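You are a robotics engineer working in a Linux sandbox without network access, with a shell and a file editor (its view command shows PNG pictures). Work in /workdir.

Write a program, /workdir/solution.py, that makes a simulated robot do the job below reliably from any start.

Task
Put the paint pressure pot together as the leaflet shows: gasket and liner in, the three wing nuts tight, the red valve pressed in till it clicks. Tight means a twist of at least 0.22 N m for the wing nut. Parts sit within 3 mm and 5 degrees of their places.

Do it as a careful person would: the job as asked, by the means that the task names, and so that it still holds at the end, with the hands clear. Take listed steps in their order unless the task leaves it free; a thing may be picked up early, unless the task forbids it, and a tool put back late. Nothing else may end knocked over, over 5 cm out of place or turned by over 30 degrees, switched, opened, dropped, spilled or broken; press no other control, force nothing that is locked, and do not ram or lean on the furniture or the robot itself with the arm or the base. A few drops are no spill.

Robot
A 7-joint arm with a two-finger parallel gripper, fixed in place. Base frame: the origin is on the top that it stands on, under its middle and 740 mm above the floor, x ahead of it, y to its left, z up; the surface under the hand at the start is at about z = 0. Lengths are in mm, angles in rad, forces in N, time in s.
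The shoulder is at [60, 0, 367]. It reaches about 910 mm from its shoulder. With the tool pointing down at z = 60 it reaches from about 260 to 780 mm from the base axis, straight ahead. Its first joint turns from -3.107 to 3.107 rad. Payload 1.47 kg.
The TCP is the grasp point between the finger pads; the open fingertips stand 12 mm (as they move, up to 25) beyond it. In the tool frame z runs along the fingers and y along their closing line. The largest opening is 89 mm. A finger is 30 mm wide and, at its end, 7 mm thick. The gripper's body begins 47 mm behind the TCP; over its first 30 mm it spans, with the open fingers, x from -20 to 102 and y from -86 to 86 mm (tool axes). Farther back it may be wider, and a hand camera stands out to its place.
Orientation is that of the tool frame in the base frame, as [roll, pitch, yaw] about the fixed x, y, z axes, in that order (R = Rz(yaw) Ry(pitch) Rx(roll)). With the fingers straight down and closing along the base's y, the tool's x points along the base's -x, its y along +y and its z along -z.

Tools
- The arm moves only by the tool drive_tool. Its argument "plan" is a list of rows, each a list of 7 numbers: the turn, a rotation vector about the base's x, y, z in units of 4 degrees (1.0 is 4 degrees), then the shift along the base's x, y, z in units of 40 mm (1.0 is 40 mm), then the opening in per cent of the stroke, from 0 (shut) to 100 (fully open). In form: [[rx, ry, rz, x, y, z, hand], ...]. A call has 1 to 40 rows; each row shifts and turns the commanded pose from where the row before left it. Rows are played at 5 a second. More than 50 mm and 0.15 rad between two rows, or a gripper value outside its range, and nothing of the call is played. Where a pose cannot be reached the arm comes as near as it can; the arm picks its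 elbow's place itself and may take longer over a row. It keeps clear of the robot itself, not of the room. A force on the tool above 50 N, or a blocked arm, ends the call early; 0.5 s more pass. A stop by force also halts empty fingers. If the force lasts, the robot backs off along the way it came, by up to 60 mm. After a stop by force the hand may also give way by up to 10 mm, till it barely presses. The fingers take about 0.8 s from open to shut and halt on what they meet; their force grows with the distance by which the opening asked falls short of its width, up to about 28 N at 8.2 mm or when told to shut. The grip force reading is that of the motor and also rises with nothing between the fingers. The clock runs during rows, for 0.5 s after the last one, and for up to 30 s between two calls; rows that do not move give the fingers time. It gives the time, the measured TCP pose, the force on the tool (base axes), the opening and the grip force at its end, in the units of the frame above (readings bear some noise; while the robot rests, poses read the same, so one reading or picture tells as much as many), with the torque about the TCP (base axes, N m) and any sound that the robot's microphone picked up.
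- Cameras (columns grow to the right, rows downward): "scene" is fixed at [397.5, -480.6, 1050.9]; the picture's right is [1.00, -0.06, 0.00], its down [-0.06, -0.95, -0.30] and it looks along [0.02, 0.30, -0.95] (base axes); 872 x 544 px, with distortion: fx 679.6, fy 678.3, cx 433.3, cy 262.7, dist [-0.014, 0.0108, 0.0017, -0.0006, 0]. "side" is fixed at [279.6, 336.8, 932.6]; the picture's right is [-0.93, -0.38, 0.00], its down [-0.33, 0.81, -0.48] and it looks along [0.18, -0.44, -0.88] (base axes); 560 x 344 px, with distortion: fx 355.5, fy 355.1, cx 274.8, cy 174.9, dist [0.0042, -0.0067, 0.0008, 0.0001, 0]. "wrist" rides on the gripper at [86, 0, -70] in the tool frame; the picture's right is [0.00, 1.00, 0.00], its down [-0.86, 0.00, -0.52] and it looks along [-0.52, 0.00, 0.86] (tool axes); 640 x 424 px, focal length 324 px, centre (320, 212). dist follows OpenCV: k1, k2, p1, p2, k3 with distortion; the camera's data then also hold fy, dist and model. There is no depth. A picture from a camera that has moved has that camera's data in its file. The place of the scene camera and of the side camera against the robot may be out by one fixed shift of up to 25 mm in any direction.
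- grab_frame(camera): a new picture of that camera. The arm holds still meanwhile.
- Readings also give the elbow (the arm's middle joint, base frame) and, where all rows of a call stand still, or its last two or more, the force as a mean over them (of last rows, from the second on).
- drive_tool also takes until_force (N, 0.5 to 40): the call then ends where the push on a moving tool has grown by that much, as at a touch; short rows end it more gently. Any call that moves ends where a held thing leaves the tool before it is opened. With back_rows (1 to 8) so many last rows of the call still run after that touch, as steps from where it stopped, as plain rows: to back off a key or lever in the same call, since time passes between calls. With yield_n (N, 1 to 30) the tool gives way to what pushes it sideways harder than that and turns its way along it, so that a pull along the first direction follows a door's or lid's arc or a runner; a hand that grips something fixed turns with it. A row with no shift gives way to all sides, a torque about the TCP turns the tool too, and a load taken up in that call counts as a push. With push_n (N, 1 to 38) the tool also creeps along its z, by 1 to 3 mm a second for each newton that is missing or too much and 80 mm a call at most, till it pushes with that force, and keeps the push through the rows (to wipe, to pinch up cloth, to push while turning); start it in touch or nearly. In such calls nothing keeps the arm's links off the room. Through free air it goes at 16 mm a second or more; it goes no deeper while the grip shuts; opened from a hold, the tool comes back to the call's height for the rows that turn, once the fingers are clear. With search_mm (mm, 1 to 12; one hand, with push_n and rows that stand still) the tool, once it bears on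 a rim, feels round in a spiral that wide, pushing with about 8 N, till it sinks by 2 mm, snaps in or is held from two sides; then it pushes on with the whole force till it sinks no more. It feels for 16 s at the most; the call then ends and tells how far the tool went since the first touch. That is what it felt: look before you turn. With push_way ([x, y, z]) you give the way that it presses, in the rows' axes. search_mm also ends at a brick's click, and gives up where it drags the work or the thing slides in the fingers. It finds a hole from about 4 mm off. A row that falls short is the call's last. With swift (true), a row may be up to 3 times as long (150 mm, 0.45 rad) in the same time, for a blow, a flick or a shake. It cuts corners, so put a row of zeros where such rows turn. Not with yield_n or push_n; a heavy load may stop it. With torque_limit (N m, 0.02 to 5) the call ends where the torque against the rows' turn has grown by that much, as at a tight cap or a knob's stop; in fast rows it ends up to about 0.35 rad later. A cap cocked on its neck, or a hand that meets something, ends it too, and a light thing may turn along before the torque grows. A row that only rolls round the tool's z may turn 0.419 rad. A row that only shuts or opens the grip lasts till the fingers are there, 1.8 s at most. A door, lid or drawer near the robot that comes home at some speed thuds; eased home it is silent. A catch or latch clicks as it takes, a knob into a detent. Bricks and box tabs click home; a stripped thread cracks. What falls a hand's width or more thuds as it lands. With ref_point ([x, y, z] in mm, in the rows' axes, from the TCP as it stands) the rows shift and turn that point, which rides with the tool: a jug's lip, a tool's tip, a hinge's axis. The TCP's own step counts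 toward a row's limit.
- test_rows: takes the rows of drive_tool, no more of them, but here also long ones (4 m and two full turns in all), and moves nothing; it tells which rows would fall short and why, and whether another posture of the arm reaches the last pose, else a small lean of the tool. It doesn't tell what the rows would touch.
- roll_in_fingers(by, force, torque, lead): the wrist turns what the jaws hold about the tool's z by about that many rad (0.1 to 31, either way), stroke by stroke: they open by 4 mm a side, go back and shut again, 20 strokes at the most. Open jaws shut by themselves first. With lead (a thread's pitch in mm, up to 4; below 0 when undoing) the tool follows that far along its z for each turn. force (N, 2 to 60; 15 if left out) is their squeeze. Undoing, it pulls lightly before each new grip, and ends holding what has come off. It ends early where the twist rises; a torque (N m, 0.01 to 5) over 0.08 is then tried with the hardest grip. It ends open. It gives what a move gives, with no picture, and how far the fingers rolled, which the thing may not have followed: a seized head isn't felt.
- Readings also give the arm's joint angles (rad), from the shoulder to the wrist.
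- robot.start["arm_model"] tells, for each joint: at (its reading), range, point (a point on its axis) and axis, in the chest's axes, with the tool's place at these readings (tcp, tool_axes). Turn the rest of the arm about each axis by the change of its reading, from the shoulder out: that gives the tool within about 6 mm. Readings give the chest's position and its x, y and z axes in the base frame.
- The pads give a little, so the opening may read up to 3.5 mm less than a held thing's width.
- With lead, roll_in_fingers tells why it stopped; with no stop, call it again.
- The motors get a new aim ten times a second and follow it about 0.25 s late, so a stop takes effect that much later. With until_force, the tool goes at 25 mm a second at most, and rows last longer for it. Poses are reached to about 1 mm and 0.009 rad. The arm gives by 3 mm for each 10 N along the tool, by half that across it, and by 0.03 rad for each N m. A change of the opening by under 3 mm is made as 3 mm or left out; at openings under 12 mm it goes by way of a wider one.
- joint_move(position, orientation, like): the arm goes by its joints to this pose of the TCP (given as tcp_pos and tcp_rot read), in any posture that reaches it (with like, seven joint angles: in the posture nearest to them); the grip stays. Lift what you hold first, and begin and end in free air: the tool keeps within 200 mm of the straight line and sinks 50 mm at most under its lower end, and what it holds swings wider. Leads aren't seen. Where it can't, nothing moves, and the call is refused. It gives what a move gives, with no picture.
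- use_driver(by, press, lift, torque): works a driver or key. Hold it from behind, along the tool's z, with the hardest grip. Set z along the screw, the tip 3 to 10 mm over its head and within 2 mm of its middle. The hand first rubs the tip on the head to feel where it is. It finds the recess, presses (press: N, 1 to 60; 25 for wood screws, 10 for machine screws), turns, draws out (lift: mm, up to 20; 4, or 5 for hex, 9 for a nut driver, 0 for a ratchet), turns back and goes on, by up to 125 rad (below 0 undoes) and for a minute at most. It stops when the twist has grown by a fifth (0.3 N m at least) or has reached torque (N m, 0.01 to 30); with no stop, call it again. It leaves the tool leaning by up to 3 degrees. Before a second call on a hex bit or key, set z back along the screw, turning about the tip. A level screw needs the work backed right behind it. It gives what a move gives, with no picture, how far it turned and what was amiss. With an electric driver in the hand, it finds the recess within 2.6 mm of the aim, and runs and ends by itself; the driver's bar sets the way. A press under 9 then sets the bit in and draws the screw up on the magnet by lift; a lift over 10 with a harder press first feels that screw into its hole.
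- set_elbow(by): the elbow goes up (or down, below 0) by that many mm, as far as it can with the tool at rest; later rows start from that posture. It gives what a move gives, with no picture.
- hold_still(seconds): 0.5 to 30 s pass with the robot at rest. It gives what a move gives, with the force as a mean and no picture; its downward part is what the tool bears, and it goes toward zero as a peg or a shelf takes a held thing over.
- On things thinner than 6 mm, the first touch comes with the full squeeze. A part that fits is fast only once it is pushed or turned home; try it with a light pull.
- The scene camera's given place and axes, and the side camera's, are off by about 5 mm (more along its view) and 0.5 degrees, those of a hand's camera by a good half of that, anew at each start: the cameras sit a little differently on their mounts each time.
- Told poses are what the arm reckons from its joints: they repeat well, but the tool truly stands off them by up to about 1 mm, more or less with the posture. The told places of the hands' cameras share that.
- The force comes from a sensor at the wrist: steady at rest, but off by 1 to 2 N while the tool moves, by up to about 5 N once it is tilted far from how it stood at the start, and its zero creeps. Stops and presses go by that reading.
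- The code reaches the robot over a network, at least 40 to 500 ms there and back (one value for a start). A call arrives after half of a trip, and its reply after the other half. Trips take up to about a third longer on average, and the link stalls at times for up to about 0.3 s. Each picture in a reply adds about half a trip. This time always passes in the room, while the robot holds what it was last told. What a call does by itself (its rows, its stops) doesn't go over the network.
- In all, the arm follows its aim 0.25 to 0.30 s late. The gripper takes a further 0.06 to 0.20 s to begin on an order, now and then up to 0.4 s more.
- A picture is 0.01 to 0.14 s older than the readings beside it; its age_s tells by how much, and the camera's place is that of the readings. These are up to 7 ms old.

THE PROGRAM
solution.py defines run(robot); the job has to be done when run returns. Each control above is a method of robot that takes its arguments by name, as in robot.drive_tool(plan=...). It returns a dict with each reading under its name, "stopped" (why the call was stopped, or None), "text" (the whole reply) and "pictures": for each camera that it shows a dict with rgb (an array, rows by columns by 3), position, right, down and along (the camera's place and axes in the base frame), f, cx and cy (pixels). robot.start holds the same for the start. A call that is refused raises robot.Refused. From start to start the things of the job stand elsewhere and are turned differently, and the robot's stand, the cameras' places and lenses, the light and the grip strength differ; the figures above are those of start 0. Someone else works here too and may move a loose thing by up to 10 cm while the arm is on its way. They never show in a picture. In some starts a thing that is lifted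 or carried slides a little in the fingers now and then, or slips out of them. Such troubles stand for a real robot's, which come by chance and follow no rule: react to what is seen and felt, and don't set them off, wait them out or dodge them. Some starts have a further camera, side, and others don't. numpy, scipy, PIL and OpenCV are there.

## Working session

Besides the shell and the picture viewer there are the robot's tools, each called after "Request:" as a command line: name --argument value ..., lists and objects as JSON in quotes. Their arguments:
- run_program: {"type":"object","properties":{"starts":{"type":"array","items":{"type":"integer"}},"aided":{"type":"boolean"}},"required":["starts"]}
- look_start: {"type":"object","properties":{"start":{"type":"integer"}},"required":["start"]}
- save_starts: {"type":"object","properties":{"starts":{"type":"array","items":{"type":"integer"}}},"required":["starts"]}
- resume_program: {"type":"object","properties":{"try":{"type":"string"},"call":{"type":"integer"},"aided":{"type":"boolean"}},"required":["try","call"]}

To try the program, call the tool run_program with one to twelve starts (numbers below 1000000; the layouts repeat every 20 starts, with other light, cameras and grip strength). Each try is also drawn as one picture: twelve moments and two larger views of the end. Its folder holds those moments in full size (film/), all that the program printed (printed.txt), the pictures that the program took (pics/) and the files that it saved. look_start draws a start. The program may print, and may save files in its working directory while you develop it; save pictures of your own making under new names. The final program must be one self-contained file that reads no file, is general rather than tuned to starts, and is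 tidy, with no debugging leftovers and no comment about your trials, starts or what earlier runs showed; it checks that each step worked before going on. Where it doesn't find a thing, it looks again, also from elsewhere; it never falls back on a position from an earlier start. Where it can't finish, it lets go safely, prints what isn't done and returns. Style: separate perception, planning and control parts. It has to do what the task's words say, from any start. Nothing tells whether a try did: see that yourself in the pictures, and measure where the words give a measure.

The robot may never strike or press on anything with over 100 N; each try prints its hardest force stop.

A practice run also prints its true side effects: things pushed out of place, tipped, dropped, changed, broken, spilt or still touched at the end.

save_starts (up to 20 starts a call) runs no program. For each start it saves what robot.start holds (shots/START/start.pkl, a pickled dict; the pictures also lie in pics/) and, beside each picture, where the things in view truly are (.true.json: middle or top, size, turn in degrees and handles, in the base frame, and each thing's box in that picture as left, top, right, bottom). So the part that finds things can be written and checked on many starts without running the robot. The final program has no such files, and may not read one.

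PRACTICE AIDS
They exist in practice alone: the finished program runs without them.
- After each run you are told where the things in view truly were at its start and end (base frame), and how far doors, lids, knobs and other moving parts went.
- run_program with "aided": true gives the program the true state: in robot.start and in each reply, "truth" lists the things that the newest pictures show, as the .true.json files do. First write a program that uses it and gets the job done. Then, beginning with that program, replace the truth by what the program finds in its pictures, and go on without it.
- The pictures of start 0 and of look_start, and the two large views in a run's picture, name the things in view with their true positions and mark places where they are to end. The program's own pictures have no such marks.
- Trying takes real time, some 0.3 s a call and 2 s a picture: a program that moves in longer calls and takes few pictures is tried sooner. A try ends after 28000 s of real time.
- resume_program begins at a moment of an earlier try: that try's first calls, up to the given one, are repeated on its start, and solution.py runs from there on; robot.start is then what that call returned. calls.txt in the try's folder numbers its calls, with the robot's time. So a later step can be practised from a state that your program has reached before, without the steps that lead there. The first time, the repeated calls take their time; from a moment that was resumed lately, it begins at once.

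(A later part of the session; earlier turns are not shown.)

```bash
cd /workdir && cat src/30_plan.py
```

```text
# ======================================================================================
# Planning
# ======================================================================================

DOWN = np.diag([-1.0, 1.0, -1.0])
STAND_OFF, TRAVEL_HEIGHT, UNSEEN_HEIGHT, STEEPEST = 45.0, 150.0, 280.0, 92 * DEG
PUSH_LENGTH = 60.0
LONGEST_LEG = np.array([1.0, 1.5, 1.5, 1.5, 2, 2, 7])


def either_way(sizes):
    return sorted({sign * size for size in sizes for sign in (1, -1)})


def lean_of(tools):
    return np.pi - tilt(tools)


def leaning(leans, spacing, roll_step):
    """Rotations of the tool that lean it by these degrees to all sides, each with all rolls."""
    return np.array([rot(heading(2 * np.pi * share) * lean * DEG) @ rot(EZ * roll * DEG) @ DOWN
                     for lean in leans for share in fractions(lean, spacing) for roll in range(0, 360, roll_step)])


def backed(tools, distance):
    return tools @ pose(np.multiply.outer(distance, -EZ))


def awkwardness(joints):
    """A cost for postures that have the elbow out, the wrist bent back or the hand rolled far."""
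    return 0.05 * joints[:, 2] ** 2 + 0.25 * np.clip(1 - joints[:, 5] / 0.25, 0, 1) + 0.002 * joints[:, 6] ** 4


@dataclass(frozen=True)
class Handle:
    """A feature of a part on which the fingers can close."""
    width: float
    points: tuple  # points of the part that may come between the pads, the best first
    depths: tuple  # how far the fingertips reach past the places that they press, the best first
    leans: range  # degrees by which the fingers may lean about their closing line
    asides: tuple = (0,)  # how far the point may lie from the middle of the pads, either way
    bearings: tuple = ()  # degrees of the closing line about the axis; any, if none are given
    axis: tuple = (0, 0, 1)
    tips: tuple = (0, 0, 0)  # from the point to either of two tips, if it is those that the pads press
    ring: float = 0.0  # the radius of a ring that is taken by its wall
    squeeze: float = 0.0  # the opening to ask for while holding
    cost: float = 0.0

    def grasps(self, up):
        """Tool poses in the part's frame, and their costs; `up` is the vertical in that frame."""
        bearings = np.array(self.bearings or np.arctan2(up[1], up[0]) / DEG + np.arange(0, 360, 15)) * DEG
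        rotations = np.array([rot(np.multiply(self.axis, bearing)) @ rot(EY * lean * DEG) @ DOWN
                              for bearing in bearings for lean in either_way(self.leans)])
        across, _, along = np.abs(self.tips @ rotations).T
        frames, costs = [], []
        for (i, point), (j, depth), aside, wall in itertools.product(
                enumerate(self.points), enumerate(self.depths), either_way(self.asides), either_way([self.ring])):
            tools = backed(pose(point - rotations @ (aside, wall, 0), rotations), fingertip(self.width) - depth - along)
            on_pads = across + abs(aside) < FINGER_WIDTH / 2 - 2
            frames.append(tools[on_pads])
            costs.append(self.cost + 0.3 * i + 0.4 * j + 0.02 * abs(aside) + 0.06 * np.hypot(across, along)[on_pads])
        return np.vstack(frames), np.concatenate(costs)

    @property
    def wide(self):
        return self.width + 18

    @property
    def loose(self):
        return self.width + 9


@dataclass(frozen=True)
class Part:
    """How a part is taken and where it goes; heights are counted from its seat."""
    model: Model
    handles: tuple
    seat: float  # the height of its seat in the pot's frame
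    stages: tuple  # the heights at which it is lined up on its way in
    drop: float  # from this height it may be left to sink home
    keyed: float = 0.0  # the period of the turns at which it fits; any turn, if 0
    rests: tuple = (0,)  # degrees of tilt at which it can be set down on the mat

    def sits(self, thing, seat):
        offset = thing.middle - apply(seat, self.model.middle)
        return (norm(offset[:2]) < 2.2 and abs(offset[2]) < 2.5
                and gap(aligned(seat, thing.pose, self.keyed), thing.pose)[1] * self.model.radius < 3)


GASKET_PART = Part(GASKET, seat=92, stages=(60, 22), drop=13, handles=(
    Handle(17.5, ((0, 0, 2.2),), (7, 4, 2, 1), range(0, 31, 10), (0, 11), ring=39.3),))
LINER_PART = Part(LINER, seat=18, stages=(135, 90), drop=16, rests=(0, 90), handles=(
    Handle(58, ((0, 0, 83), (0, 0, 50), (0, 0, 12)), (10, 5), range(0, 166, 15), squeeze=51),))
LID_PART = Part(LID, seat=97, stages=(120, 48), drop=2, keyed=LID.period, rests=(56.5,), handles=(
    Handle(26, ((0, 0, 41),), (14, 9, 5), range(0, 91, 10), (0, 6)),
    Handle(7, ((0, 0, -25), (0, 0, -40)), (12, 7), range(60, 151, 10), cost=1.5),
    Handle(21, tuple(apply(stud, (0, 0, 11)) for stud in STUDS), (9, 5), range(0, 181, 20), cost=2)))
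NUT_PART = Part(NUT, seat=126.5, stages=(24,), drop=3, rests=(0, 25), handles=(
    Handle(18, ((0, 0, 7),), (4.5, 2, 0, -2), range(0, 61, 10), (0, 8), (0, 180, -15, 15, 165, 195)),
    Handle(3.5, ((0, 0, 18), (14, 0, 17), (-14, 0, 17)), (4, 2.5), range(0, 61, 10), (0, 8), (0, 180), cost=1.4),
    Handle(36.6, ((0, 0, 15.5),), (7.5, 5.5, 4, 3, 2, 1.2), range(0, 131, 10), (0, 4, 6.5, 9, 11, 13),
           tuple(either_way(range(68, 113, 11))), tips=(18.2, 0, 0), cost=1),
    Handle(21.8, ((0, 0, 10.9),), (7.5, 4), range(0, 181, 15), (0, 9), (90, 270), axis=(1, 0, 0), cost=4)))
VALVE_PART = Part(VALVE, seat=137, stages=(25,), drop=3, rests=(88,), handles=(
    Handle(19.6, ((0, 0, 30), (0, 0, 17)), (9, 6, 3), range(0, 151, 10), (0, 8)),))


class Arm:
    """The arm's kinematics, for many postures at once."""

    def __init__(self, start):
        model, chest = start["arm_model"], pose(start["chest position"], np.transpose(start["chest axes"]))
        self.at, self.range = np.array(model["at"]), np.transpose(model["range"]) + [[0.18], [-0.18]]
        self.points, self.axes = apply(chest, model["point"]), unit(model["axis"]) @ chest[:3, :3].T
        self.tool = chest @ pose(model["tcp"], np.transpose(model["tool_axes"]))
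        self.shoulder, elbow, wrist = self.points[[1, 3, 5]]
        self.stretch = 0.975 * (norm(elbow - self.shoulder) + norm(wrist - elbow))

    def forward(self, joints):
        """The tool's poses, and a point on each joint's axis and its direction."""
        frames, points, axes = pose(), [], []
        for point, axis, angles in zip(self.points, self.axes, (joints - self.at).T):
            rotations = Rotation.from_rotvec(np.outer(angles, axis)).as_matrix()
            frames = frames @ pose(point - rotations @ point, rotations)
            points.append(frames[:, :3] @ np.r_[point, 1])
            axes.append(frames[:, :3, :3] @ axis)
        return frames @ self.tool, np.stack(points, 1), np.stack(axes, 1)

    def solve(self, tools, joints=None):
        """Joint angles for tool poses, with the elbow up, and whether each pose is reached."""
        if joints is None:
            x, y, _ = (tools[:, :3, 3] - self.shoulder).T
            joints = np.tile([0, 0.2, 0, 1.8, 0, 1.0, 0], (len(tools), 1))
            joints[:, 0] = np.arctan2(y, x)
            twist = self.forward(joints)[0][:, :3, :3].swapaxes(1, 2) @ tools[:, :3, :3]
            joints[:, 6] = np.arctan2(twist[:, 1, 0] - twist[:, 0, 1], twist[:, 0, 0] + twist[:, 1, 1])
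            joints[:, 4] = np.copysign(0.3, joints[:, 6])
        pull = np.array([0, 0, 8e-4, 0, 1e-4, 0, 0])
        for turn in range(24):
            reached, points, axes = self.forward(joints)
            turns = rotvec(tools[:, :3, :3] @ reached[:, :3, :3].swapaxes(1, 2))
            error = np.c_[(tools - reached)[:, :3, 3] / 300, turns]
            jacobian = np.concatenate([np.cross(axes, reached[:, None, :3, 3] - points) / 300, axes], 2)
            excess = joints - np.clip(joints, *self.range)
            damping = np.eye(7) * (pull + 1e-3 + 0.1 * (excess != 0))[:, None]
            slope = jacobian @ error[..., None] - (turn < 20) * (pull * joints + 0.1 * excess)[..., None]
            step = np.linalg.solve(jacobian @ jacobian.swapaxes(1, 2) + damping, slope)[..., 0]
            joints = joints + step / np.maximum(1, np.abs(step).max(1, keepdims=True) / 0.4)
        bent = norm(points[:, 5] - self.shoulder) < self.stretch
        return joints, (norm(error) < 0.003) & (norm(excess) < 0.05) & bent

    def balls(self, joints, load):
        """Balls that stand for the forearm, the wrist, and a load given in the tool frame."""
        tools, points, _ = self.forward(joints)
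        elbow, wrist, flange = points[:, 3], points[:, 5], tools[:, :3] @ (0, 0, -235, 1)
        centres = np.stack([elbow, (elbow + wrist) / 2, (elbow + 3 * wrist) / 4, wrist, flange], 1)
        return np.concatenate([centres, apply(tools, load[:, :3])], 1), np.r_[75, 75, 70, 70, 55, load[:, 3]]


@dataclass
class Transfer:
    """A way to take a part (the tool's pose in its frame, and the shift that lifts it clear) and where to put it."""
    handle: Handle
    grasp: np.ndarray
    lift: np.ndarray
    goal: np.ndarray
    cost: float


class Planner:
    """Chooses viewpoints, grasps and routes that keep clear of the bench and of the given things."""

    def __init__(self, arm, mat, things, shunned=()):
        self.arm, self.mat, self.things, self.shunned = arm, mat, things, shunned
        self.planes = np.array([[0, 0, 1, -UNSEEN_HEIGHT if mat is None else 1]])
        if mat is not None:
            swept = [arm.shoulder + (610 if a <= 90 else 450) * heading(a * DEG) for a in range(-90, 270, 30)]
            outline = cv2.approxPolyDP(cv2.convexHull(np.vstack([mat, swept])[:, :2].astype(np.int32)), 15, True)
            self.planes = np.vstack([self.planes, -np.insert(ConvexHull(outline[:, 0]).equations, 2, 0, axis=1)])

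    def _rooms(self, centres, radii):
        """The clearance of each ball, from one obstacle after another."""
        for plane in self.planes:
            yield centres @ plane[:3] + plane[3] - radii
        for thing in self.things:
            near = norm(centres - thing.middle) < thing.model.radius + radii + 32
            if near.any():
                room = np.full(near.shape, np.inf)
                room[near] = thing.distance(centres[near])
                yield room - radii

    def _room(self, centres, radii):
        return functools.reduce(np.minimum, self._rooms(centres, radii))

    def _ascent(self, tool, joints, lift):
        """Postures that raise a tool by so much, drawing it in or out where it would else leave the arm's reach."""
        inward, postures = unit((self.arm.shoulder - tool[:3, 3]) * [1, 1, 0]), [joints]
        ways = EZ + np.outer((0, 0.2, -0.3, 0.5, 1), inward)
        for height in np.linspace(0, lift, int(np.ceil((lift - 15) / 130)) + 1)[1:]:
            raised, reached = self.arm.solve(shifted(tool, height * ways), np.tile(postures[-1], (len(ways), 1)))
            postures += list(raised[reached][:1])
        return postures

    def _crossing(self, first, last, depth=3):
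        """Postures to pass between two others, where the tool would else swing far up, down or out."""
        joints = np.array([first, last, (first + last) / 2])
        tools = self.arm.forward(joints)[0]
        places = tools[:, :3, 3] - self.arm.shoulder
        out, up = (0.5, 0.5, -1) @ np.c_[norm(places[:, :2]), places[:, 2]]
        if depth and np.hypot(out, up) > 50:
            tool = shifted(tools[2:], out * unit(places[2] * [1, 1, 0]) + up * EZ)
            (middle,), (reached,) = self.arm.solve(tool, joints[2:])
            if reached:
                return [*self._crossing(first, middle, depth - 1), middle, *self._crossing(middle, last, depth - 1)]
        return []

    def route(self, joints, target, load, least_rise):
        """Legs that lead to the target, high enough to keep the load clear: tool poses, and the last one's joints."""
        ends = np.array([self.arm.forward(joints[None])[0][0], target])
        last, reached = self.arm.solve(ends[1:])
        lowest = (apply(ends, load[:, :3])[..., 2] - load[:, 3]).min(1)
        base = max(lowest.min(), TRAVEL_HEIGHT if norm((ends[0] - ends[1])[:2, 3]) > 90 else 0) + least_rise
        for rise in (0, 40, 90, 150, 220, 300) if reached[0] else ():
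            up, down = map(self._ascent, ends, (joints, last[0]), np.maximum(0, base + rise - lowest))
            legs = self._divided([*up, *self._crossing(up[-1], down[-1]), *down[::-1]], LONGEST_LEG)
            legs = self._divided(np.vstack([joints, *legs]), 0.03)
            if self._passable(np.vstack([joints, *legs]), load):
                tools = [self.arm.forward(leg)[0] for leg in legs]
                tools[-1][-1] = target
                return [(path, leg[-1]) for path, leg in zip(tools, legs)]
        return []

    @staticmethod
    def _divided(corners, step):
        return [np.linspace(a, b, int(np.max(np.abs(b - a) / step)) + 2)[1:] for a, b in zip(corners, corners[1:])]

    def _passable(self, path, load):
        """Whether a path keeps a margin from everything; near its ends it may be as close to a thing as they are."""
        places = self.arm.forward(path)[0][:, :3, 3]
        gone = norm(places - places[[0, -1], None])
        rooms = (room.min(1) for room in self._rooms(*self.arm.balls(path, load)))
        return all(np.all(room >= (np.minimum(room[[0, -1], None] - 1, 5) + 0.1 * gone).min(0, initial=20))
                   for room in rooms)

    def _free(self, tools, load):
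        """Joint angles for tool poses, and whether each is reached with room to spare."""
        joints, free = self.arm.solve(tools)
        rough = np.vstack([load[::3], load[load[:, 3] > 10]])
        free[free] = self._room(*self.arm.balls(joints[free], rough)).min(1, initial=np.inf) > 20
        return joints, free

    def overview(self, radius, height, bearings):
        """Tool poses from which the camera looks down on the bench, along an arc round the robot."""
        for bearing in np.array(bearings) * DEG:
            rotation = rot(EZ * (bearing + np.pi / 2)) @ rot(EY * 25 * DEG) @ DOWN
            eyes = self.arm.shoulder * [1, 1, 0] + np.outer(radius - np.r_[0, 80, 160], heading(bearing)) + height * EZ
            tools = pose(eyes - rotation @ CAMERA[:3, 3], rotation)
            yield from tools[self._free(tools, hand_balls(STROKE))[1]][:1]

    @staticmethod
    def _aim(load):
        """A line of sight, in the tool frame, that passes the fingers and their load widely."""
        aims = unit([(0, -0.1, 1), (-0.6, -0.3, 1), (0.6, -0.3, 1)]) @ CAMERA[:3, :3].T
        widths = angle_between(aims[:, None], load[:, :3] - CAMERA[:3, 3]).min(1)
        return aims[np.minimum(widths, 15 * DEG).argmax()]

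    def viewpoints(self, thing, eyes, joints, load):
        """Tool poses that give the camera a close, clear sight of a thing, each well apart from the eyes before it."""
        rotations = np.tile(leaning((0, 15, 30, 45), 3, 24), (2, 1, 1))
        sights, distance = rotations @ self._aim(load), 160 + 0.9 * thing.model.radius
        farther = np.repeat([0, 90], len(sights) // 2)
        tools = pose(thing.middle - (distance + farther)[:, None] * sights - rotations @ CAMERA[:3, 3], rotations)
        postures, free = self._free(tools, load)
        rays = thing.middle - sights[:, None] * np.arange(thing.model.radius + 10, distance, 10)[:, None]
        costs = np.where(free, 2 * lean_of(tools) ** 2 + 2 * (sights[:, 2] + 0.8) ** 2 + farther / 120
                         + 3 * awkwardness(postures) + 2 * (self._room(rays, 10).min(1) < 0), np.inf)
        used = [thing.middle - eye for eye in eyes]
        while costs.min() < np.inf:
            likeness = sum(np.clip(1 - angle_between(sights, sight) / (50 * DEG), 0, 1) for sight in used)
            best = np.argmin(costs + 3 * likeness + 0.05 * norm(postures - joints))
            yield tools[best]
            used, joints, costs[best] = [*used, sights[best]], postures[best], np.inf

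    def _rate(self, tools, openings, shift, part=None):
        """A cost for working at each tool pose and leaving it by the shift; inf where that is not possible."""
        costs = np.zeros(len(tools))
        for tool in self.shunned:
            costs += 0.6 * np.all(norm((tools - tool)[:, :3].swapaxes(1, 2)) < (0.4, 0.4, 0.1, 15), 1)
        for opening, back in (*((opening, 0) for opening in openings), (max(openings), 20), (max(openings), STAND_OFF)):
            live, balls = np.flatnonzero(costs < np.inf), hand_balls(opening)
            centres = apply(backed(tools[live], back), balls[:, :3])
            room = self._room(centres, balls[:, 3])
            costs[live] += np.where(room.min(1) > 0, 0.002 * np.exp(-np.abs(room) / 4).sum(1), np.inf)
            if part and len(live):
                room = part.distance(centres.reshape(-1, 3)).reshape(room.shape) - balls[:, 3]
                costs[live[room.min(1) < (0 if opening == max(openings) else -2.4)]] = np.inf
        for share in (0.15, 0.4, 1):
            live, balls = np.flatnonzero(costs < np.inf), hand_balls(min(openings))
            room = self._room(apply(shifted(tools[live], share * shift), balls[:, :3]), balls[:, 3])
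            costs[live[room.min(1) < 0]] = np.inf
        live, joints = np.flatnonzero(costs < np.inf), None
        for poses in (tools, backed(tools, STAND_OFF), shifted(tools, shift)) if len(live) else ():
            joints, reached = self.arm.solve(poses[live], joints)
            clear = self._room(*self.arm.balls(joints, np.zeros((0, 4)))).min(1) > 5
            costs[live] += np.where(reached & clear, awkwardness(joints), np.inf)
        return costs

    def _lift(self, thing):
        """The shift that takes a part clear of everything: straight up, unless something hangs over it."""
        ways = [EZ, *(unit(EZ + slope * heading(angle * DEG)) for slope in (0.6, 2) for angle in range(0, 360, 30))]
        lengths, options = np.arange(0, 170, 6), []
        for way in ways:
            room = self._room(thing.hull + lengths[:, None, None] * way, 0).min(1)
            free = max(7, np.argmax(room > 30))
            options.append((min(0, room[:free].min() - min(room[0], 0) + 1.5), lengths[free] * way))
            if not options[-1][0]:
                break
        return max(options, key=lambda option: option[0])[1]

    def _transfers(self, handle, thing, lift, goals, drop, entry):
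        """Ways to take a thing by a handle to one of the goal poses, roughly the best first."""
        grasps, costs = handle.grasps(thing.pose[2, :3])
        take_leans = lean_of(thing.pose @ grasps)
        put_leans = np.arccos(np.clip(-goals[:, 2, :3] @ grasps[:, :3, 2].T, -1, 1))
        costs = costs + take_leans ** 2 + put_leans.min(0) ** 2
        order = np.argsort(costs)
        order, trials = order[np.maximum(take_leans, put_leans.min(0))[order] < STEEPEST], 150
        for batch in np.split(order, range(200, len(order), 200)):
            rated = costs[batch] + self._rate(thing.pose @ grasps[batch], (handle.wide, handle.width), lift, thing)
            for cost, i in sorted(zip(rated[rated < np.inf], batch[rated < np.inf]))[:min(trials, 40)]:
                ends, trials = np.argsort(put_leans[:, i], kind="stable")[:48], trials - 1
                totals = cost + put_leans[ends, i] ** 2 - put_leans[:, i].min() ** 2 + self._rate(
                    shifted(goals[ends], EZ * drop) @ grasps[i], (handle.loose, handle.width), EZ * entry)
                if totals.min() < np.inf:
                    yield Transfer(handle, grasps[i], lift, goals[ends[totals.argmin()]], totals.min())

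    def transfer(self, part, thing, goals, drop, entry):
        """The best way to take a thing to one of the goal poses, from `entry` above it to within `drop`; or None."""
        lift, found = self._lift(thing), []
        for handle in part.handles:
            if all(transfer.cost > handle.cost for transfer in found):
                found += itertools.islice(self._transfers(handle, thing, lift, goals, drop, entry), 5)
        return min(found, key=lambda transfer: transfer.cost, default=None)

    def to_seat(self, part, thing, seat):
        turns = np.arange(0, 2 * np.pi - 0.1, part.keyed or 15 * DEG)
        return self.transfer(part, thing, np.array([seat @ spin(turn) for turn in turns]), part.drop, part.stages[0])

    def _spots(self):
        """Three places on bare mat that are well clear of everything and in easy reach."""
        bare = cKDTree(self.mat).query_ball_point(self.mat, 85, return_length=True) * MAT_CELL ** 2 / (np.pi * 85 ** 2)
        room = np.min([thing.distance(self.mat + 60 * EZ) for thing in self.things], 0)
        merit = 600 * bare + np.minimum(room, 170) - 0.4 * np.abs(norm((self.mat - self.arm.shoulder)[:, :2]) - 470)
        merit -= 0.1 * min(norm(self.mat - thing.middle) for thing in self.things if thing.model is POT)
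        spots = []
        for _ in range(3):
            spots.append(self.mat[merit.argmax()])
            merit = merit - 100 * (norm(self.mat - spots[-1]) < 70)
        return spots

    def _rests(self, part, thing):
        """Sets of poses at which a part can be left on the mat: the most upright first, at last tilted as it is."""
        spots, rolls = self._spots(), np.arange(0, 2 * np.pi - 0.1, part.model.period or 15 * DEG)
        ways = [[rot(EX * lean * DEG) @ rot(EZ * roll) for roll in (rolls if lean else [0])] for lean in part.rests]
        for rotations in (*ways, [thing.pose[:3, :3]]):
            lying = [part.model.resting(rotation) for rotation in rotations]
            yield np.vstack([pose(spot) @ spin(turn * DEG) @ lying for spot in spots for turn in range(0, 360, 30)])

    def to_mat(self, part, thing):
        """A way to move a part to where it can be taken afresh; or None."""
        transfers = (self.transfer(part, thing, goals, 1, STAND_OFF) for goals in self._rests(part, thing))
        return next(filter(None, transfers), None)

    def rest_for(self, part, thing, handle, held):
        """A pose on the mat at which a part that is held like this can be let go."""
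        for goals in self._rests(part, thing):
            goals = goals[np.argsort(lean_of(goals @ inverse(held)), kind="stable")[:150]]
            tools = shifted(goals, 5 * EZ) @ inverse(held)
            costs = lean_of(tools) ** 2 + self._rate(tools, (handle.loose, handle.width), EZ * STAND_OFF)
            if costs.min() < np.inf:
                return goals[costs.argmin()]
        return pose(self._spots()[0]) @ part.model.resting(DOWN @ held[:3, :3])

    def push(self, thing):
        """A tool pose with the shut fingers beside a part, and the shift that slides it into the open; or None."""
        rotations, low, options = leaning((0, 20, 40, 60), 7, 30), thing.hull[:, 2].min(), []
        core = thing.hull[thing.hull[:, 2] > low + 3]
        for way in map(heading, np.arange(0, 360, 20) * DEG):
            rooms = self._room(core + np.arange(0, PUSH_LENGTH, 5)[:, None, None] * way, 0).min(1)
            if rooms.min() > min(rooms[0], 0) - 1.5:
                behind = 3 - ((core - thing.middle) @ way).min() + np.abs(way @ rotations) @ (FINGER_WIDTH / 2, 9, 12)
                heights = low + 3 + np.abs(rotations[:, 2]) @ (FINGER_WIDTH / 2, 7.5, 0)
                tips = thing.middle * [1, 1, 0] - np.outer(behind, way) + np.outer(heights, EZ)
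                tools = backed(pose(tips, rotations), fingertip(0))[heights < low + 11]
                room = min(other.distance(thing.middle[None] + PUSH_LENGTH * way + 20 * EZ)[0] for other in self.things)
                costs = (self._rate(tools, (0,), PUSH_LENGTH * way, thing) + lean_of(tools) ** 2
                         + np.abs(tools[:, :3, 0] @ way) - min(room, 70) / 20)
                options.append((costs.min(), tools[costs.argmin()], PUSH_LENGTH * way))
        cost, *push = min(options, key=lambda option: option[0], default=[np.inf])
        return push if cost < np.inf else None

    def _handiest(self, tools, roll):
        joints, reached = self.arm.solve(tools)
        return tools[np.argmin(np.abs(joints[:, 6] - roll) + 9 * ~reached)]

    def over_nut(self, nut):
        """The upright tool pose that has the pads at a nut's hub."""
        upright = aligned(pose(nut.middle - NUT.middle), nut.pose, 0)
        grasp = pose(EZ * (fingertip(18) + 3.5), DOWN)
        return self._handiest(np.array([upright @ spin(turn) @ grasp for turn in (0, np.pi)]), -0.5)

    def on_valve(self, valve):
        """The upright tool pose that has the shut fingertips on the valve's cap."""
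        top = apply(valve.pose, EZ * VALVE.high[2]) + EZ * fingertip(0)
        return self._handiest(pose(top, leaning([0], 1, 15)), 0)
```

```bash
cd /workdir && cat src/50_job.py
```

```text
# ======================================================================================
# The job
# ======================================================================================

SURVEYS = ((480, 450, range(-80, 81, 20)), (560, 400, range(70, -71, -20)), (330, 400, range(-75, 76, 30)))
ATTEMPTS = 9
FIRM, TIGHT = 0.25, 0.34
STROKE_END, NUT_OPENING = np.pi / 2, 46.0


class GaveUp(Exception):
    """The job cannot go on."""


@dataclass
class Load:
    """A part in the fingers: its pose in the tool frame, and the opening at which it is held."""
    part: Part
    thing: Thing
    handle: Handle
    held: np.ndarray
    width: float


class Job:
    def __init__(self, robot):
        self.driver, self.arm, self.bench = Driver(robot), Arm(robot.start), Bench()
        self.load, self.shunned = None, []

    # ---- getting about and looking ----

    def planner(self, *left_out):
        things = self.bench.things(self.load and self.load.thing, *left_out)
        return Planner(self.arm, self.bench.mat, things, self.shunned)

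    def balls(self):
        """Balls that stand for the hand and its load."""
        if not self.load:
            return hand_balls(self.driver.opening)
        hull = apply(self.load.held, self.load.thing.model.hull)
        return np.vstack([hand_balls(self.load.handle.width), np.c_[hull, np.full(len(hull), 2)]])

    def check_load(self):
        """Keeps track of the part in the fingers, and notices when it has left them."""
        load = self.load
        if load:
            load.thing.pose = self.driver.tool @ load.held
            if self.driver.width < (load.width + 2 * load.handle.squeeze) / 3:
                load.thing.pose = shifted(load.thing.pose, -EZ * load.thing.hull[:, 2].min())
                load.thing.support, self.load = FAINT, None
                raise Setback(f"the {load.thing.model.name} slipped out of the fingers")

    def travel(self, target):
        driver = self.driver
        for rise in (0, 70, 140):
            all(driver.swing_along(*leg) for leg in self.planner().route(driver.joints, target, self.balls(), rise))
            self.check_load()
            if driver.is_at(target, 6):
                return
        raise Setback("the arm finds no clear way")

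    def look_from(self, tools, count=None):
        """Views from these tool poses, or from the first so many of them that the arm gets to."""
        views, load = [], self.load
        if not load:
            self.driver.grip(STROKE)
        for tool in itertools.islice(tools, count and count + 4):
            try:
                self.travel(tool)
                views.append(self.driver.look())
            except Setback:
                if self.load is not load:
                    raise
            if len(views) == count:
                break
        return views

    def inspect(self, thing, count, earlier=()):
        """Close views of a thing, from other sides than the earlier ones."""
        eyes, balls = [view.eye for view in earlier], self.balls() if self.load else hand_balls(STROKE)
        return self.look_from(self.planner(thing).viewpoints(thing, eyes, self.driver.joints, balls), count)

    def survey(self):
        """Finds the pot, the fixtures and the parts, and learns the camera's error on the pot."""
        bench, views = self.bench, []
        for arc in SURVEYS:
            views += self.look_from(self.planner().overview(*arc))
            self.driver.camera.learn_mat(views)
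            bench.fixtures[1:] = []
            bench.fixtures += bench.seek(LEAFLET, views)[:1]
            bench.pot = next((fit for fit in bench.seek(POT, views) if fit.support > FAINT), None)
            if bench.pot:
                break
        else:
            raise GaveUp("the pot is nowhere to be seen")
        bench.calibrate(views)
        bench.map_mat(views)
        bench.calibrate(views + self.inspect(bench.pot, 4))
        for model in (GASKET, LINER, LID):
            bench.note_loose(model, views)
        for model in (LID_BOARD, GASKET_BOARD):
            bench.fixtures += bench.seek(model, views)[:1]
        bench.note_loose(VALVE, views)
        bench.note_loose(NUT, views, len(STUDS))

    def searches(self, model):
        """Looks for a part from ever new places, pausing after each."""
        yield
        for board in self.bench.fixtures[2:]:
            self.bench.note_loose(model, self.inspect(board, 3))
            yield
        for arc in SURVEYS:
            self.bench.note_loose(model, self.look_from(self.planner().overview(*arc)))
            yield
            self.bench.note_on_pot(model, self.inspect(self.bench.pot, 3))
            yield

    def locate(self, model):
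        """A loose part of this kind, placed exactly by close views; the bench is searched anew if need be."""
        for _ in self.searches(model):
            for thing in [thing for thing in self.bench.loose if thing.model is model]:
                if thing in self.bench.loose and self.examine(thing):
                    return thing
                self.bench.forget(thing)
        raise GaveUp(f"no {model.name} is to be seen")

    def examine(self, thing):
        """Places a thing by close views, more of them if it has strayed or is tilted; False if it is not there."""
        views = []
        for _ in range(3):
            expected = thing.middle
            views = views[-2:] + self.inspect(thing, 2, views)
            if norm(expected - self.bench.pot.middle) < POT.radius:
                self.bench.place_pot(views, search=True)
            self.bench.place(thing, views)
            plain = thing.support > SURE and tilt(thing.pose) < 2 * DEG
            if thing.support < POSSIBLE or ((plain or len(views) > 2) and norm(thing.middle - expected) < 35):
                break
        return thing.support > LIKELY

    # ---- taking and putting ----

    def take(self, part, thing, transfer):
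        driver, handle, tool = self.driver, transfer.handle, thing.pose @ transfer.grasp
        doubted = any(norm((tool - other)[:3, 3]) < 30 for other in self.shunned)
        self.shunned.append(tool)
        driver.grip(handle.wide)
        self.travel(backed(tool, STAND_OFF))
        if not doubted and not self.bench.still_there(thing, driver.look()):
            raise Setback(f"the {thing.model.name} has moved")
        if not driver.approach(tool):
            raise Setback(f"the fingers did not get round the {thing.model.name}")
        held = inverse(driver.tool) @ thing.pose
        held[1, 3] = inverse(transfer.grasp)[1, 3]
        driver.grip(handle.squeeze)
        if not max(handle.width - 4.5, handle.width / 3) < driver.width < handle.width + 4:
            raise Setback(f"the fingers missed the {thing.model.name}")
        self.load = Load(part, thing, handle, held, driver.width)
        driver.move(shifted(driver.tool, transfer.lift), step=12)
        self.check_load()

    def line_up(self, goal, height, keyed):
        """Holds the load that far above a goal in the pot's frame, by sight; gives the tool's pose for the goal."""
        driver, load, pot = self.driver, self.load, self.bench.pot
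        for _ in range(3):
            view = driver.look()
            load.held = see_in_hand(view, load.thing.model, load.held).pose
            self.check_load()
            self.bench.place_pot([view])
            tool = aligned(pot.pose @ goal, load.thing.pose, keyed) @ inverse(load.held)
            near = driver.is_at(shifted(tool, EZ * height), 4)
            driver.move(shifted(tool, EZ * height))
            self.check_load()
            if near:
                break
        return tool

    def bring_over(self, goal):
        """Carries the load to a goal in the pot's frame, and makes sure that the pot is still there."""
        bench, load = self.bench, self.load
        self.travel(bench.pot.pose @ goal @ inverse(load.held))
        if not bench.place_pot([self.driver.look()]):
            if not any(bench.place_pot(self.inspect(bench.pot, count), search=True) for count in (2, 4)):
                raise Setback("the pot is not where it was")
            self.travel(bench.pot.pose @ goal @ inverse(load.held))

    def lower(self, tool, drop):
        """Lowers the load until it touches, stirring lightly if it catches; False if it stays over `drop` short."""
        driver = self.driver
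        for radius in (0, 1.7, 1.7, 2.6, 1.2):
            if radius:
                driver.stir(shifted(tool, EZ * (driver.tool[2, 3] - tool[2, 3] - 2.5)), radius)
            driver.move(shifted(tool, -3 * EZ), step=3, until_force=TOUCH)
            self.check_load()
            if driver.tool[2, 3] - tool[2, 3] < drop:
                return True
        return False

    def release(self):
        load, self.load = self.load, None
        self.driver.grip(load.handle.loose)
        self.driver.move(backed(self.driver.tool, STAND_OFF))

    def insert(self, transfer):
        load, pot = self.load, self.bench.pot
        part, goal = load.part, inverse(pot.pose) @ transfer.goal
        for _ in range(2):
            self.bring_over(shifted(goal, EZ * part.stages[0]))
            tool = self.line_up(goal, part.stages[0], part.keyed)
            for height in part.stages[1:]:
                self.driver.move(shifted(tool, EZ * height), until_force=TOUCH)
                tool = self.line_up(goal, height, part.keyed)
            if self.lower(tool, part.drop):
                self.release()
                load.thing.pose = aligned(pot.pose @ goal, load.thing.pose, part.keyed)
                return
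            self.driver.move(shifted(tool, EZ * part.stages[0]))
        raise Setback(f"the {part.model.name} does not go in")

    def set_down(self, goal):
        load = self.load
        self.travel(shifted(goal, EZ * STAND_OFF) @ inverse(load.held))
        load.held = see_in_hand(self.driver.look(), load.thing.model, load.held).pose
        self.driver.move(shifted(goal, EZ * STAND_OFF) @ inverse(load.held))
        self.driver.move(shifted(goal, -EZ * 10) @ inverse(load.held), step=4, until_force=TOUCH)
        self.check_load()
        self.release()

    def nudge(self, thing, tool, shift):
        """Slides a part out into the open with the shut fingers."""
        driver = self.driver
        self.shunned.append(tool)
        driver.grip(0)
        self.travel(backed(tool, STAND_OFF))
        if not driver.approach(tool):
            raise Setback(f"the fingers did not get behind the {thing.model.name}")
        driver.move(shifted(tool, shift), until_force=TOUCH)
        thing.pose = shifted(thing.pose, (driver.tool - tool)[:3, 3])
        driver.move(backed(driver.tool, STAND_OFF))

    def recover(self):
        """After a setback: puts down whatever is in the fingers, and draws the hand back."""
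        load = self.load
        if load:
            with contextlib.suppress(Setback):
                self.set_down(self.planner().rest_for(load.part, load.thing, load.handle, load.held))
        if self.load:
            self.driver.move(shifted(self.driver.tool, -EZ * self.load.thing.hull[:, 2].min()), until_force=TOUCH)
            self.load.thing.pose = self.driver.tool @ self.load.held
            self.release()
        self.driver.grip(min(STROKE, max(self.driver.opening, round(self.driver.width) + 9)))
        self.driver.move(backed(self.driver.tool, STAND_OFF))

    def persist(self, attempt, *arguments):
        """Repeats an attempt, drawing back after each setback, until it gives a result."""
        for _ in range(ATTEMPTS):
            try:
                if result := attempt(*arguments):
                    return result
            except Setback as setback:
                print(f"Trying again: {setback}.")
                self.recover()
        raise GaveUp(f"{ATTEMPTS} attempts did not do it")

    def bring_on(self, part, place):
        """Looks at a part, and gives it if it sits in its seat; else takes it there, or to where it is handier."""
        thing = self.locate(part.model)
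        seat = self.bench.pot.pose @ shifted(place, EZ * part.seat)
        if part.sits(thing, seat):
            return thing
        planner = self.planner(thing)
        if transfer := planner.to_seat(part, thing, seat):
            self.take(part, thing, transfer)
            self.insert(transfer)
        elif transfer := planner.to_mat(part, thing):
            self.take(part, thing, transfer)
            self.set_down(transfer.goal)
        elif push := planner.push(thing):
            self.nudge(thing, *push)
        else:
            self.bench.put_last(thing)
            raise Setback(f"the {part.model.name} lies where the hand cannot get at it")
        return None

    def fit(self, part, place=pose()):
        """Brings a part to its seat over a place on the pot, and sees that it sits there."""
        self.shunned = []
        thing = self.persist(self.bring_on, part, place)
        self.bench.forget(thing)
        self.bench.fitted.append(thing)
        return thing

    # ---- the wing nuts ----

    def check_nut(self, nut):
        before = nut.pose
        if not self.examine(nut) or abs(norm((nut.pose - self.bench.pot.pose)[:2, 3]) - STUD_CIRCLE) > 3:
            nut.pose = before
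            raise Setback("a wing nut is not to be seen on its stud")

    def reach_nut(self, nut):
        """Brings the open fingers down round a nut's hub, with room to turn it clockwise."""
        tool = self.planner().over_nut(nut)
        self.driver.grip(NUT_OPENING)
        self.travel(backed(tool, STAND_OFF))
        if not self.driver.approach(tool):
            raise Setback("the fingers did not get round the wing nut")
        return tool

    def leave_nut(self, nut):
        nut.pose = aligned(nut.pose, self.driver.tool @ pose(rotation=DOWN), 0)
        self.driver.grip(NUT_OPENING)
        self.driver.move(backed(self.driver.tool, STAND_OFF))

    def run_down(self, nut, lid):
        """Looks at a nut, and tells whether it is just clear of the lid's lug; if not, spins it down to there."""
        self.check_nut(nut)
        driver, slack = self.driver, (inverse(lid.pose) @ nut.pose)[2, 3] - LUG_HEIGHT
        if slack < 1.6:
            return True
        self.reach_nut(nut)
        angle, free = 2 * np.pi * (slack - 0.6) / PITCH, True
        while free and angle > 0.5:
            stroke = min(angle, STROKE_END - driver.joints[6])
            sink, angle = PITCH * stroke / (2 * np.pi), angle - stroke
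            free = driver.ratchet(stroke, np.pi * (angle > 0.5), sink, TIGHT)
            nut.pose = shifted(nut.pose, -EZ * sink)
        self.leave_nut(nut)
        return False

    def feels_tight(self, zero):
        """Turns on in small steps until the resting hand feels the twist of a tight nut."""
        before = FIRM
        for _ in range(20):
            self.driver.roll(0.035)
            twist = self.driver.twist - zero
            if (before + twist) / 2 > TIGHT:
                return True
            before = twist
        return False

    def tighten(self, nut, rate):
        self.check_nut(nut)
        driver, centre = self.driver, self.reach_nut(nut)
        for _ in range(10):
            zero = driver.twist
            driver.grip(0)
            free = driver.roll(STROKE_END + 0.3 - driver.joints[6], rate, torque_limit=FIRM)
            if not free and self.feels_tight(zero):
                self.leave_nut(nut)
                return True
            driver.grip(NUT_OPENING)
            driver.roll(-np.pi * (driver.joints[6] > 0.7) - 0.3 * (not free))
            driver.move(aligned(centre, driver.aim, 0))
        raise GaveUp("a wing nut does not get tight")

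    def fit_nuts(self):
        """Runs all three nuts down, then goes round them twice, as each takes some load off the others."""
        lid, nuts = self.bench.fitted[-1], []
        for stud in STUDS:
            nuts.append(self.fit(NUT_PART, stud))
            self.persist(self.run_down, nuts[-1], lid)
        for rate, nut in itertools.product((0.07, 0.04), nuts):
            self.persist(self.tighten, nut, rate)

    # ---- the valve ----

    def press(self, valve):
        """Presses the valve with the shut fingertips until it has clicked."""
        driver, tool = self.driver, self.planner().on_valve(valve)
        driver.grip(0)
        self.travel(backed(tool, 25))
        for force in (28, 36):
            driver.move(backed(tool, 4))
            driver.move(backed(tool, -22), step=1.5, until_force=force)
            driver.move(backed(tool, 25))
            if any("snap" in sound or "click" in sound for sound in driver.sounds):
                return True
        raise GaveUp("the valve does not click")

    def fit_valve(self):
        self.driver.sounds.clear()
        self.persist(self.press, self.fit(VALVE_PART))

    def withdraw(self):
        with contextlib.suppress(Setback):
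            self.recover()
            self.travel(next(self.planner().overview(450, 430, [self.driver.joints[0] / DEG])))


def run(robot):
    job = Job(robot)
    steps = [("finding the parts", job.survey),
             ("the gasket", lambda: job.fit(GASKET_PART)),
             ("the liner", lambda: job.fit(LINER_PART)),
             ("the lid", lambda: job.fit(LID_PART)),
             ("the wing nuts", job.fit_nuts),
             ("the valve", job.fit_valve)]
    try:
        while steps:
            steps[0][1]()
            print(f"Done: {steps.pop(0)[0]}.")
    except (GaveUp, Setback) as reason:
        print(f"Stopped, as {reason}. Not done: {', '.join(name for name, _ in steps)}.")
    job.withdraw()
```

```bash
cd /workdir && ls; ls dev; cat dev/ed.py dev/shim.py dev/brief.sh dev/calls.py dev/build.sh dev/all.sh; ls -d runs/* 2>/dev/null | tail -20
```

```text
__pycache__
dev
pics
runs
shots
solution.py
src
start0
tmp
all.sh
brief.sh
build.sh
calls.py
collect.py
data.py
ed.py
exp_valve.py
explib.py
m1.py
m2.py
meas.py
mont.py
replay.py
shapes_old.py
shim.py
showshots.py
t_close.py
t_drop.py
t_dry.py
t_exec.py
t_hand.py
t_hand2.py
t_handshape.py
t_hard.py
t_leaf.py
t_plan.py
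t_survey.py
truths.py
v.py
def ed(f,*pairs):
    p='/workdir/src/'+f if '/' not in f else f; s=open(p).read()
    for a,b in zip(pairs[::2],pairs[1::2]):
        if isinstance(a,tuple):
            i=s.index(a[0]); j=s.index(a[1],i+1) if a[1] else len(s); s=s[:i]+b+s[j:]
        else:
            assert s.count(a)==1,(s.count(a),a); s=s.replace(a,b)
    open(p,'w').write(s)


# ---------------- development shim: logging, recording ----------------
import pickle as _pk, time as _tm, traceback as _tb, sys as _sys
np.set_printoptions(suppress=True, precision=1, linewidth=200)
_NAMES={'pressure pot':(POT,(0,0,68)),'black gasket':(GASKET,(0,0,2.6)),'cup':(LINER,(0,0,45.7)),'pot lid':(LID,(0,10,-8)),'nut':(NUT,(0,0,11.6)),'valve':(VALVE,(0,0,20)),'lid board':(LID_BOARD,(0,0,39)),'gasket board':(GASKET_BOARD,(0,0,8.7)),'leaflet':(LEAFLET,(0,0,133))}
class _Rec:
    def __init__(s, robot):
        s.r, s.start, s.Refused, s.log, s.truth, s.t, s.cpu = robot, robot.start, robot.Refused, [], [], 0, _tm.process_time()
    def __getattr__(s, name):
        def call(**k):
            w = _tm.time()
            try: o = getattr(s.r, name)(**k)
            except s.Refused as e:
                s.log.append((name, k, str(e))); _say('REFUSED', name, e); raise
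            s.log.append((name, k, {**o, 'wall': _tm.time() - w, 'pictures': {c: {a: b for a, b in p.items() if a != 'rgb'} for c, p in (o.get('pictures') or {}).items()}}))
            s.t = o.get('time_s', s.t)
            if name == 'grab_frame': s.truth = o.get('truth') or []
            else:
                ex = [l[:170] for l in o['text'].split('\n') if l.split(':')[0] not in ('time_s','tcp_pos','tcp_rot','ft_force','moment','gripper_width','grip_force','joint angles','elbow','chest position','chest axes','mean force','truth') and not l.startswith('joints allow') and 'as much as was asked' not in l and 'stops so far' not in l and 'torque grew' not in l and l.strip()]
                if ex: _say('  !', name, ex)
            return o
        return call
_R = None
_T0 = _tm.time()
_OUT = _sys.stdout
_print = print
def _say(*a): _print('[%d %.0fs c%.0f w%.0f]' % (len(_R.log), _R.t, _tm.process_time() - _R.cpu, _tm.time() - _T0), *a, flush=True, file=_OUT)
def print(*a):
    _say(*a)
    if _OUT is not _sys.stdout and not a[0].startswith('Done'): _print(*a)
def _desc(t, P=None):
    P = t.pose if P is None else P; s = '%s %s T%.1f Y%.0f s%.2f' % (t.model.name, P[:3, 3], tilt(P) / DEG, np.arctan2(P[1, 0], P[0, 0]) / DEG, t.support)
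    c = [(apply(P @ spin(k * 2 * np.pi / 3 * (m is LID)), off) - u['centre'], u) for u in _R.truth for n, (m, off) in _NAMES.items() if m is t.model and u['name'].endswith(n) for k in range(3)]
    if c: e, u = min(c, key=lambda c: norm(c[0])); s += ' | err %s T%s Y%s' % (e, u['tilt'], u['yaw'])
    return s
def _wrap(owner, name, after):
    f = getattr(owner, name) if not isinstance(owner, dict) else owner[name]
    def g(*a, **k):
        r = f(*a, **k); m = after(r, *a, **k)
        if m: _say(name, m)
        return r
    owner.__setitem__(name, g) if isinstance(owner, dict) else setattr(owner, name, g)
def _tr(r, p, part, t, *a): return 'NONE' if r is None else 'w%.0f cost %.2f lean %.0f/%.0f tipz %.1f lift %s goal %s' % (r.handle.width, r.cost, lean_of(t.pose @ r.grasp) / DEG, lean_of(r.goal @ r.grasp) / DEG, apply(r.grasp, EZ * fingertip(r.handle.width))[2], r.lift, r.goal[:3, 3])
_wrap(Job, 'survey', lambda r, j: 'cam %s %s\n   ' % (j.driver.camera.error[:3, 3], rotvec(j.driver.camera.error[:3, :3]) / DEG) + '\n   '.join(_desc(t).split('|')[0] for t in j.bench.fixtures[1:] + [j.bench.pot] + j.bench.loose))
_wrap(Bench, 'place', lambda r, b, t, v: '%dv ' % len(v) + _desc(t))
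_wrap(Bench, 'place_pot', lambda r, b, v, **k: (not r or _VERBOSE) and '%s %dv ' % (r, len(v)) + _desc(b.pot))
_wrap(Bench, 'still_there', lambda r, *a: not r and 'NO')
_wrap(Planner, 'to_seat', _tr); _wrap(Planner, 'to_mat', _tr)
_wrap(globals(), 'see_in_hand', lambda r, v, m, h: 'd %s r %s w%.1f ' % (r.middle - apply(h, m.middle), rotvec(r.pose[:3, :3] @ h[:3, :3].T) / DEG, v.opening) + _desc(r, v.tool @ r.pose))
_wrap(Job, 'take', lambda r, j, *a: 'w %.1f f %.1f' % (j.driver.width, j.driver.reading['grip_force']))
_wrap(Driver, 'move', lambda r, d, t, step=20, **k: (not r or gap(d.tool, t)[0] > 2) and '%s left %s F %s' % (r, (d.tool - t)[:3, 3], d.reading['ft_force']))
_tw = []
_wrap(Driver, 'roll', lambda r, d, *a, **k: _tw.append('%.2f%s%.2f' % (d.joints[6], ':' if r else '!', d.twist)))
def _tight(r, j, *a): m = ' '.join(_tw); _tw.clear(); return m
_wrap(Job, 'tighten', _tight)
_wrap(Job, 'reach_nut', lambda r, j, n: _tw.append('(%.2f:%.2f)' % (j.driver.joints[6], j.driver.twist)))
_VERBOSE = True
_run = run
def run(robot):
    global _R, _OUT
    if type(robot).__name__ != 'Replay': _OUT = open('trace.txt', 'w')
    _R = _Rec(robot)
    try: _run(_R)
    except Exception: print(_tb.format_exc())
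    _say('end')
    if type(robot).__name__ != 'Replay': _pk.dump(({k: v for k, v in robot.start.items() if k != 'pictures'}, _R.log), open('log.pkl', 'wb'))
f=/workdir/runs/$1/trace.txt; [ -f $f ] || f=/workdir/runs/$1/printed.txt
grep -v -e 'stops so far' -e 'place_pot True' -e 'torque grew' -e '] take w' $f | sed -e 's/  */ /g' -e 's/ c[0-9]* w[0-9]*\]/]/' -e 's/wing nut/nut/' -e 's/ lift \[ 0. 0. [0-9.]*\]//' -e 's/ goal .*//' | cut -c1-${2:-150}
import pickle,sys,numpy as np
np.set_printoptions(suppress=True,precision=2,linewidth=200)
s,log=pickle.load(open(f'/workdir/runs/{sys.argv[1]}/log.pkl','rb'))
for a,b in zip(sys.argv[2::2],sys.argv[3::2]):
  for i in range(int(a)-1,int(b)):
    n,k,o=log[i]
    if isinstance(o,str): print(i+1,n,{a:np.round(b,2) for a,b in k.items()},o); continue
    if n=='grab_frame': print(i+1,'pic',[(u['name'][-9:],*u['centre'][:2],u['yaw']) for u in o.get('truth') or [] if u['name'][-9:] in('lid board','ssure pot','t leaflet')]); continue
    print(i+1,n[:5],len(k.get('plan',[])) or np.round(k.get('position',[])),o['time_s'],o['tcp_pos'],np.array(o['joint angles']),o['gripper_width'],o['ft_force'],o['moment'][2],(o['stopped'] or '')[:30])
cd /workdir; cat src/*.py > solution.py; [ "$1" = final ] || cat dev/shim.py >> solution.py; python3 -m py_compile solution.py && wc -l solution.py
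python3 $1 12 20 21 22 23 24 25 26 27 28 > /workdir/tmp/o1 2>&1 &  python3 $1 29 30 31 33 34 35 36 37 38 39 > /workdir/tmp/o2 2>&1; wait
cat /workdir/tmp/o1 /workdir/tmp/o2 | awk '/^[0-9]/{s=$1;next}{print $1,$2,s,$0}' | sed 's/  */ /g' | sort -s -k1,1 | cut -d' ' -f3- | cut -c1-${2:-110}
runs/023_start51
runs/023_start53
runs/023_start54
runs/023_start57
runs/024_start61
runs/024_start64
runs/024_start78
runs/024_start79
runs/025_start60
runs/025_start63
runs/025_start66
runs/025_start67
runs/025_start70
runs/025_start71
runs/025_start72
runs/025_start73
runs/025_start74
runs/025_start75
runs/025_start76
runs/025_start77
```

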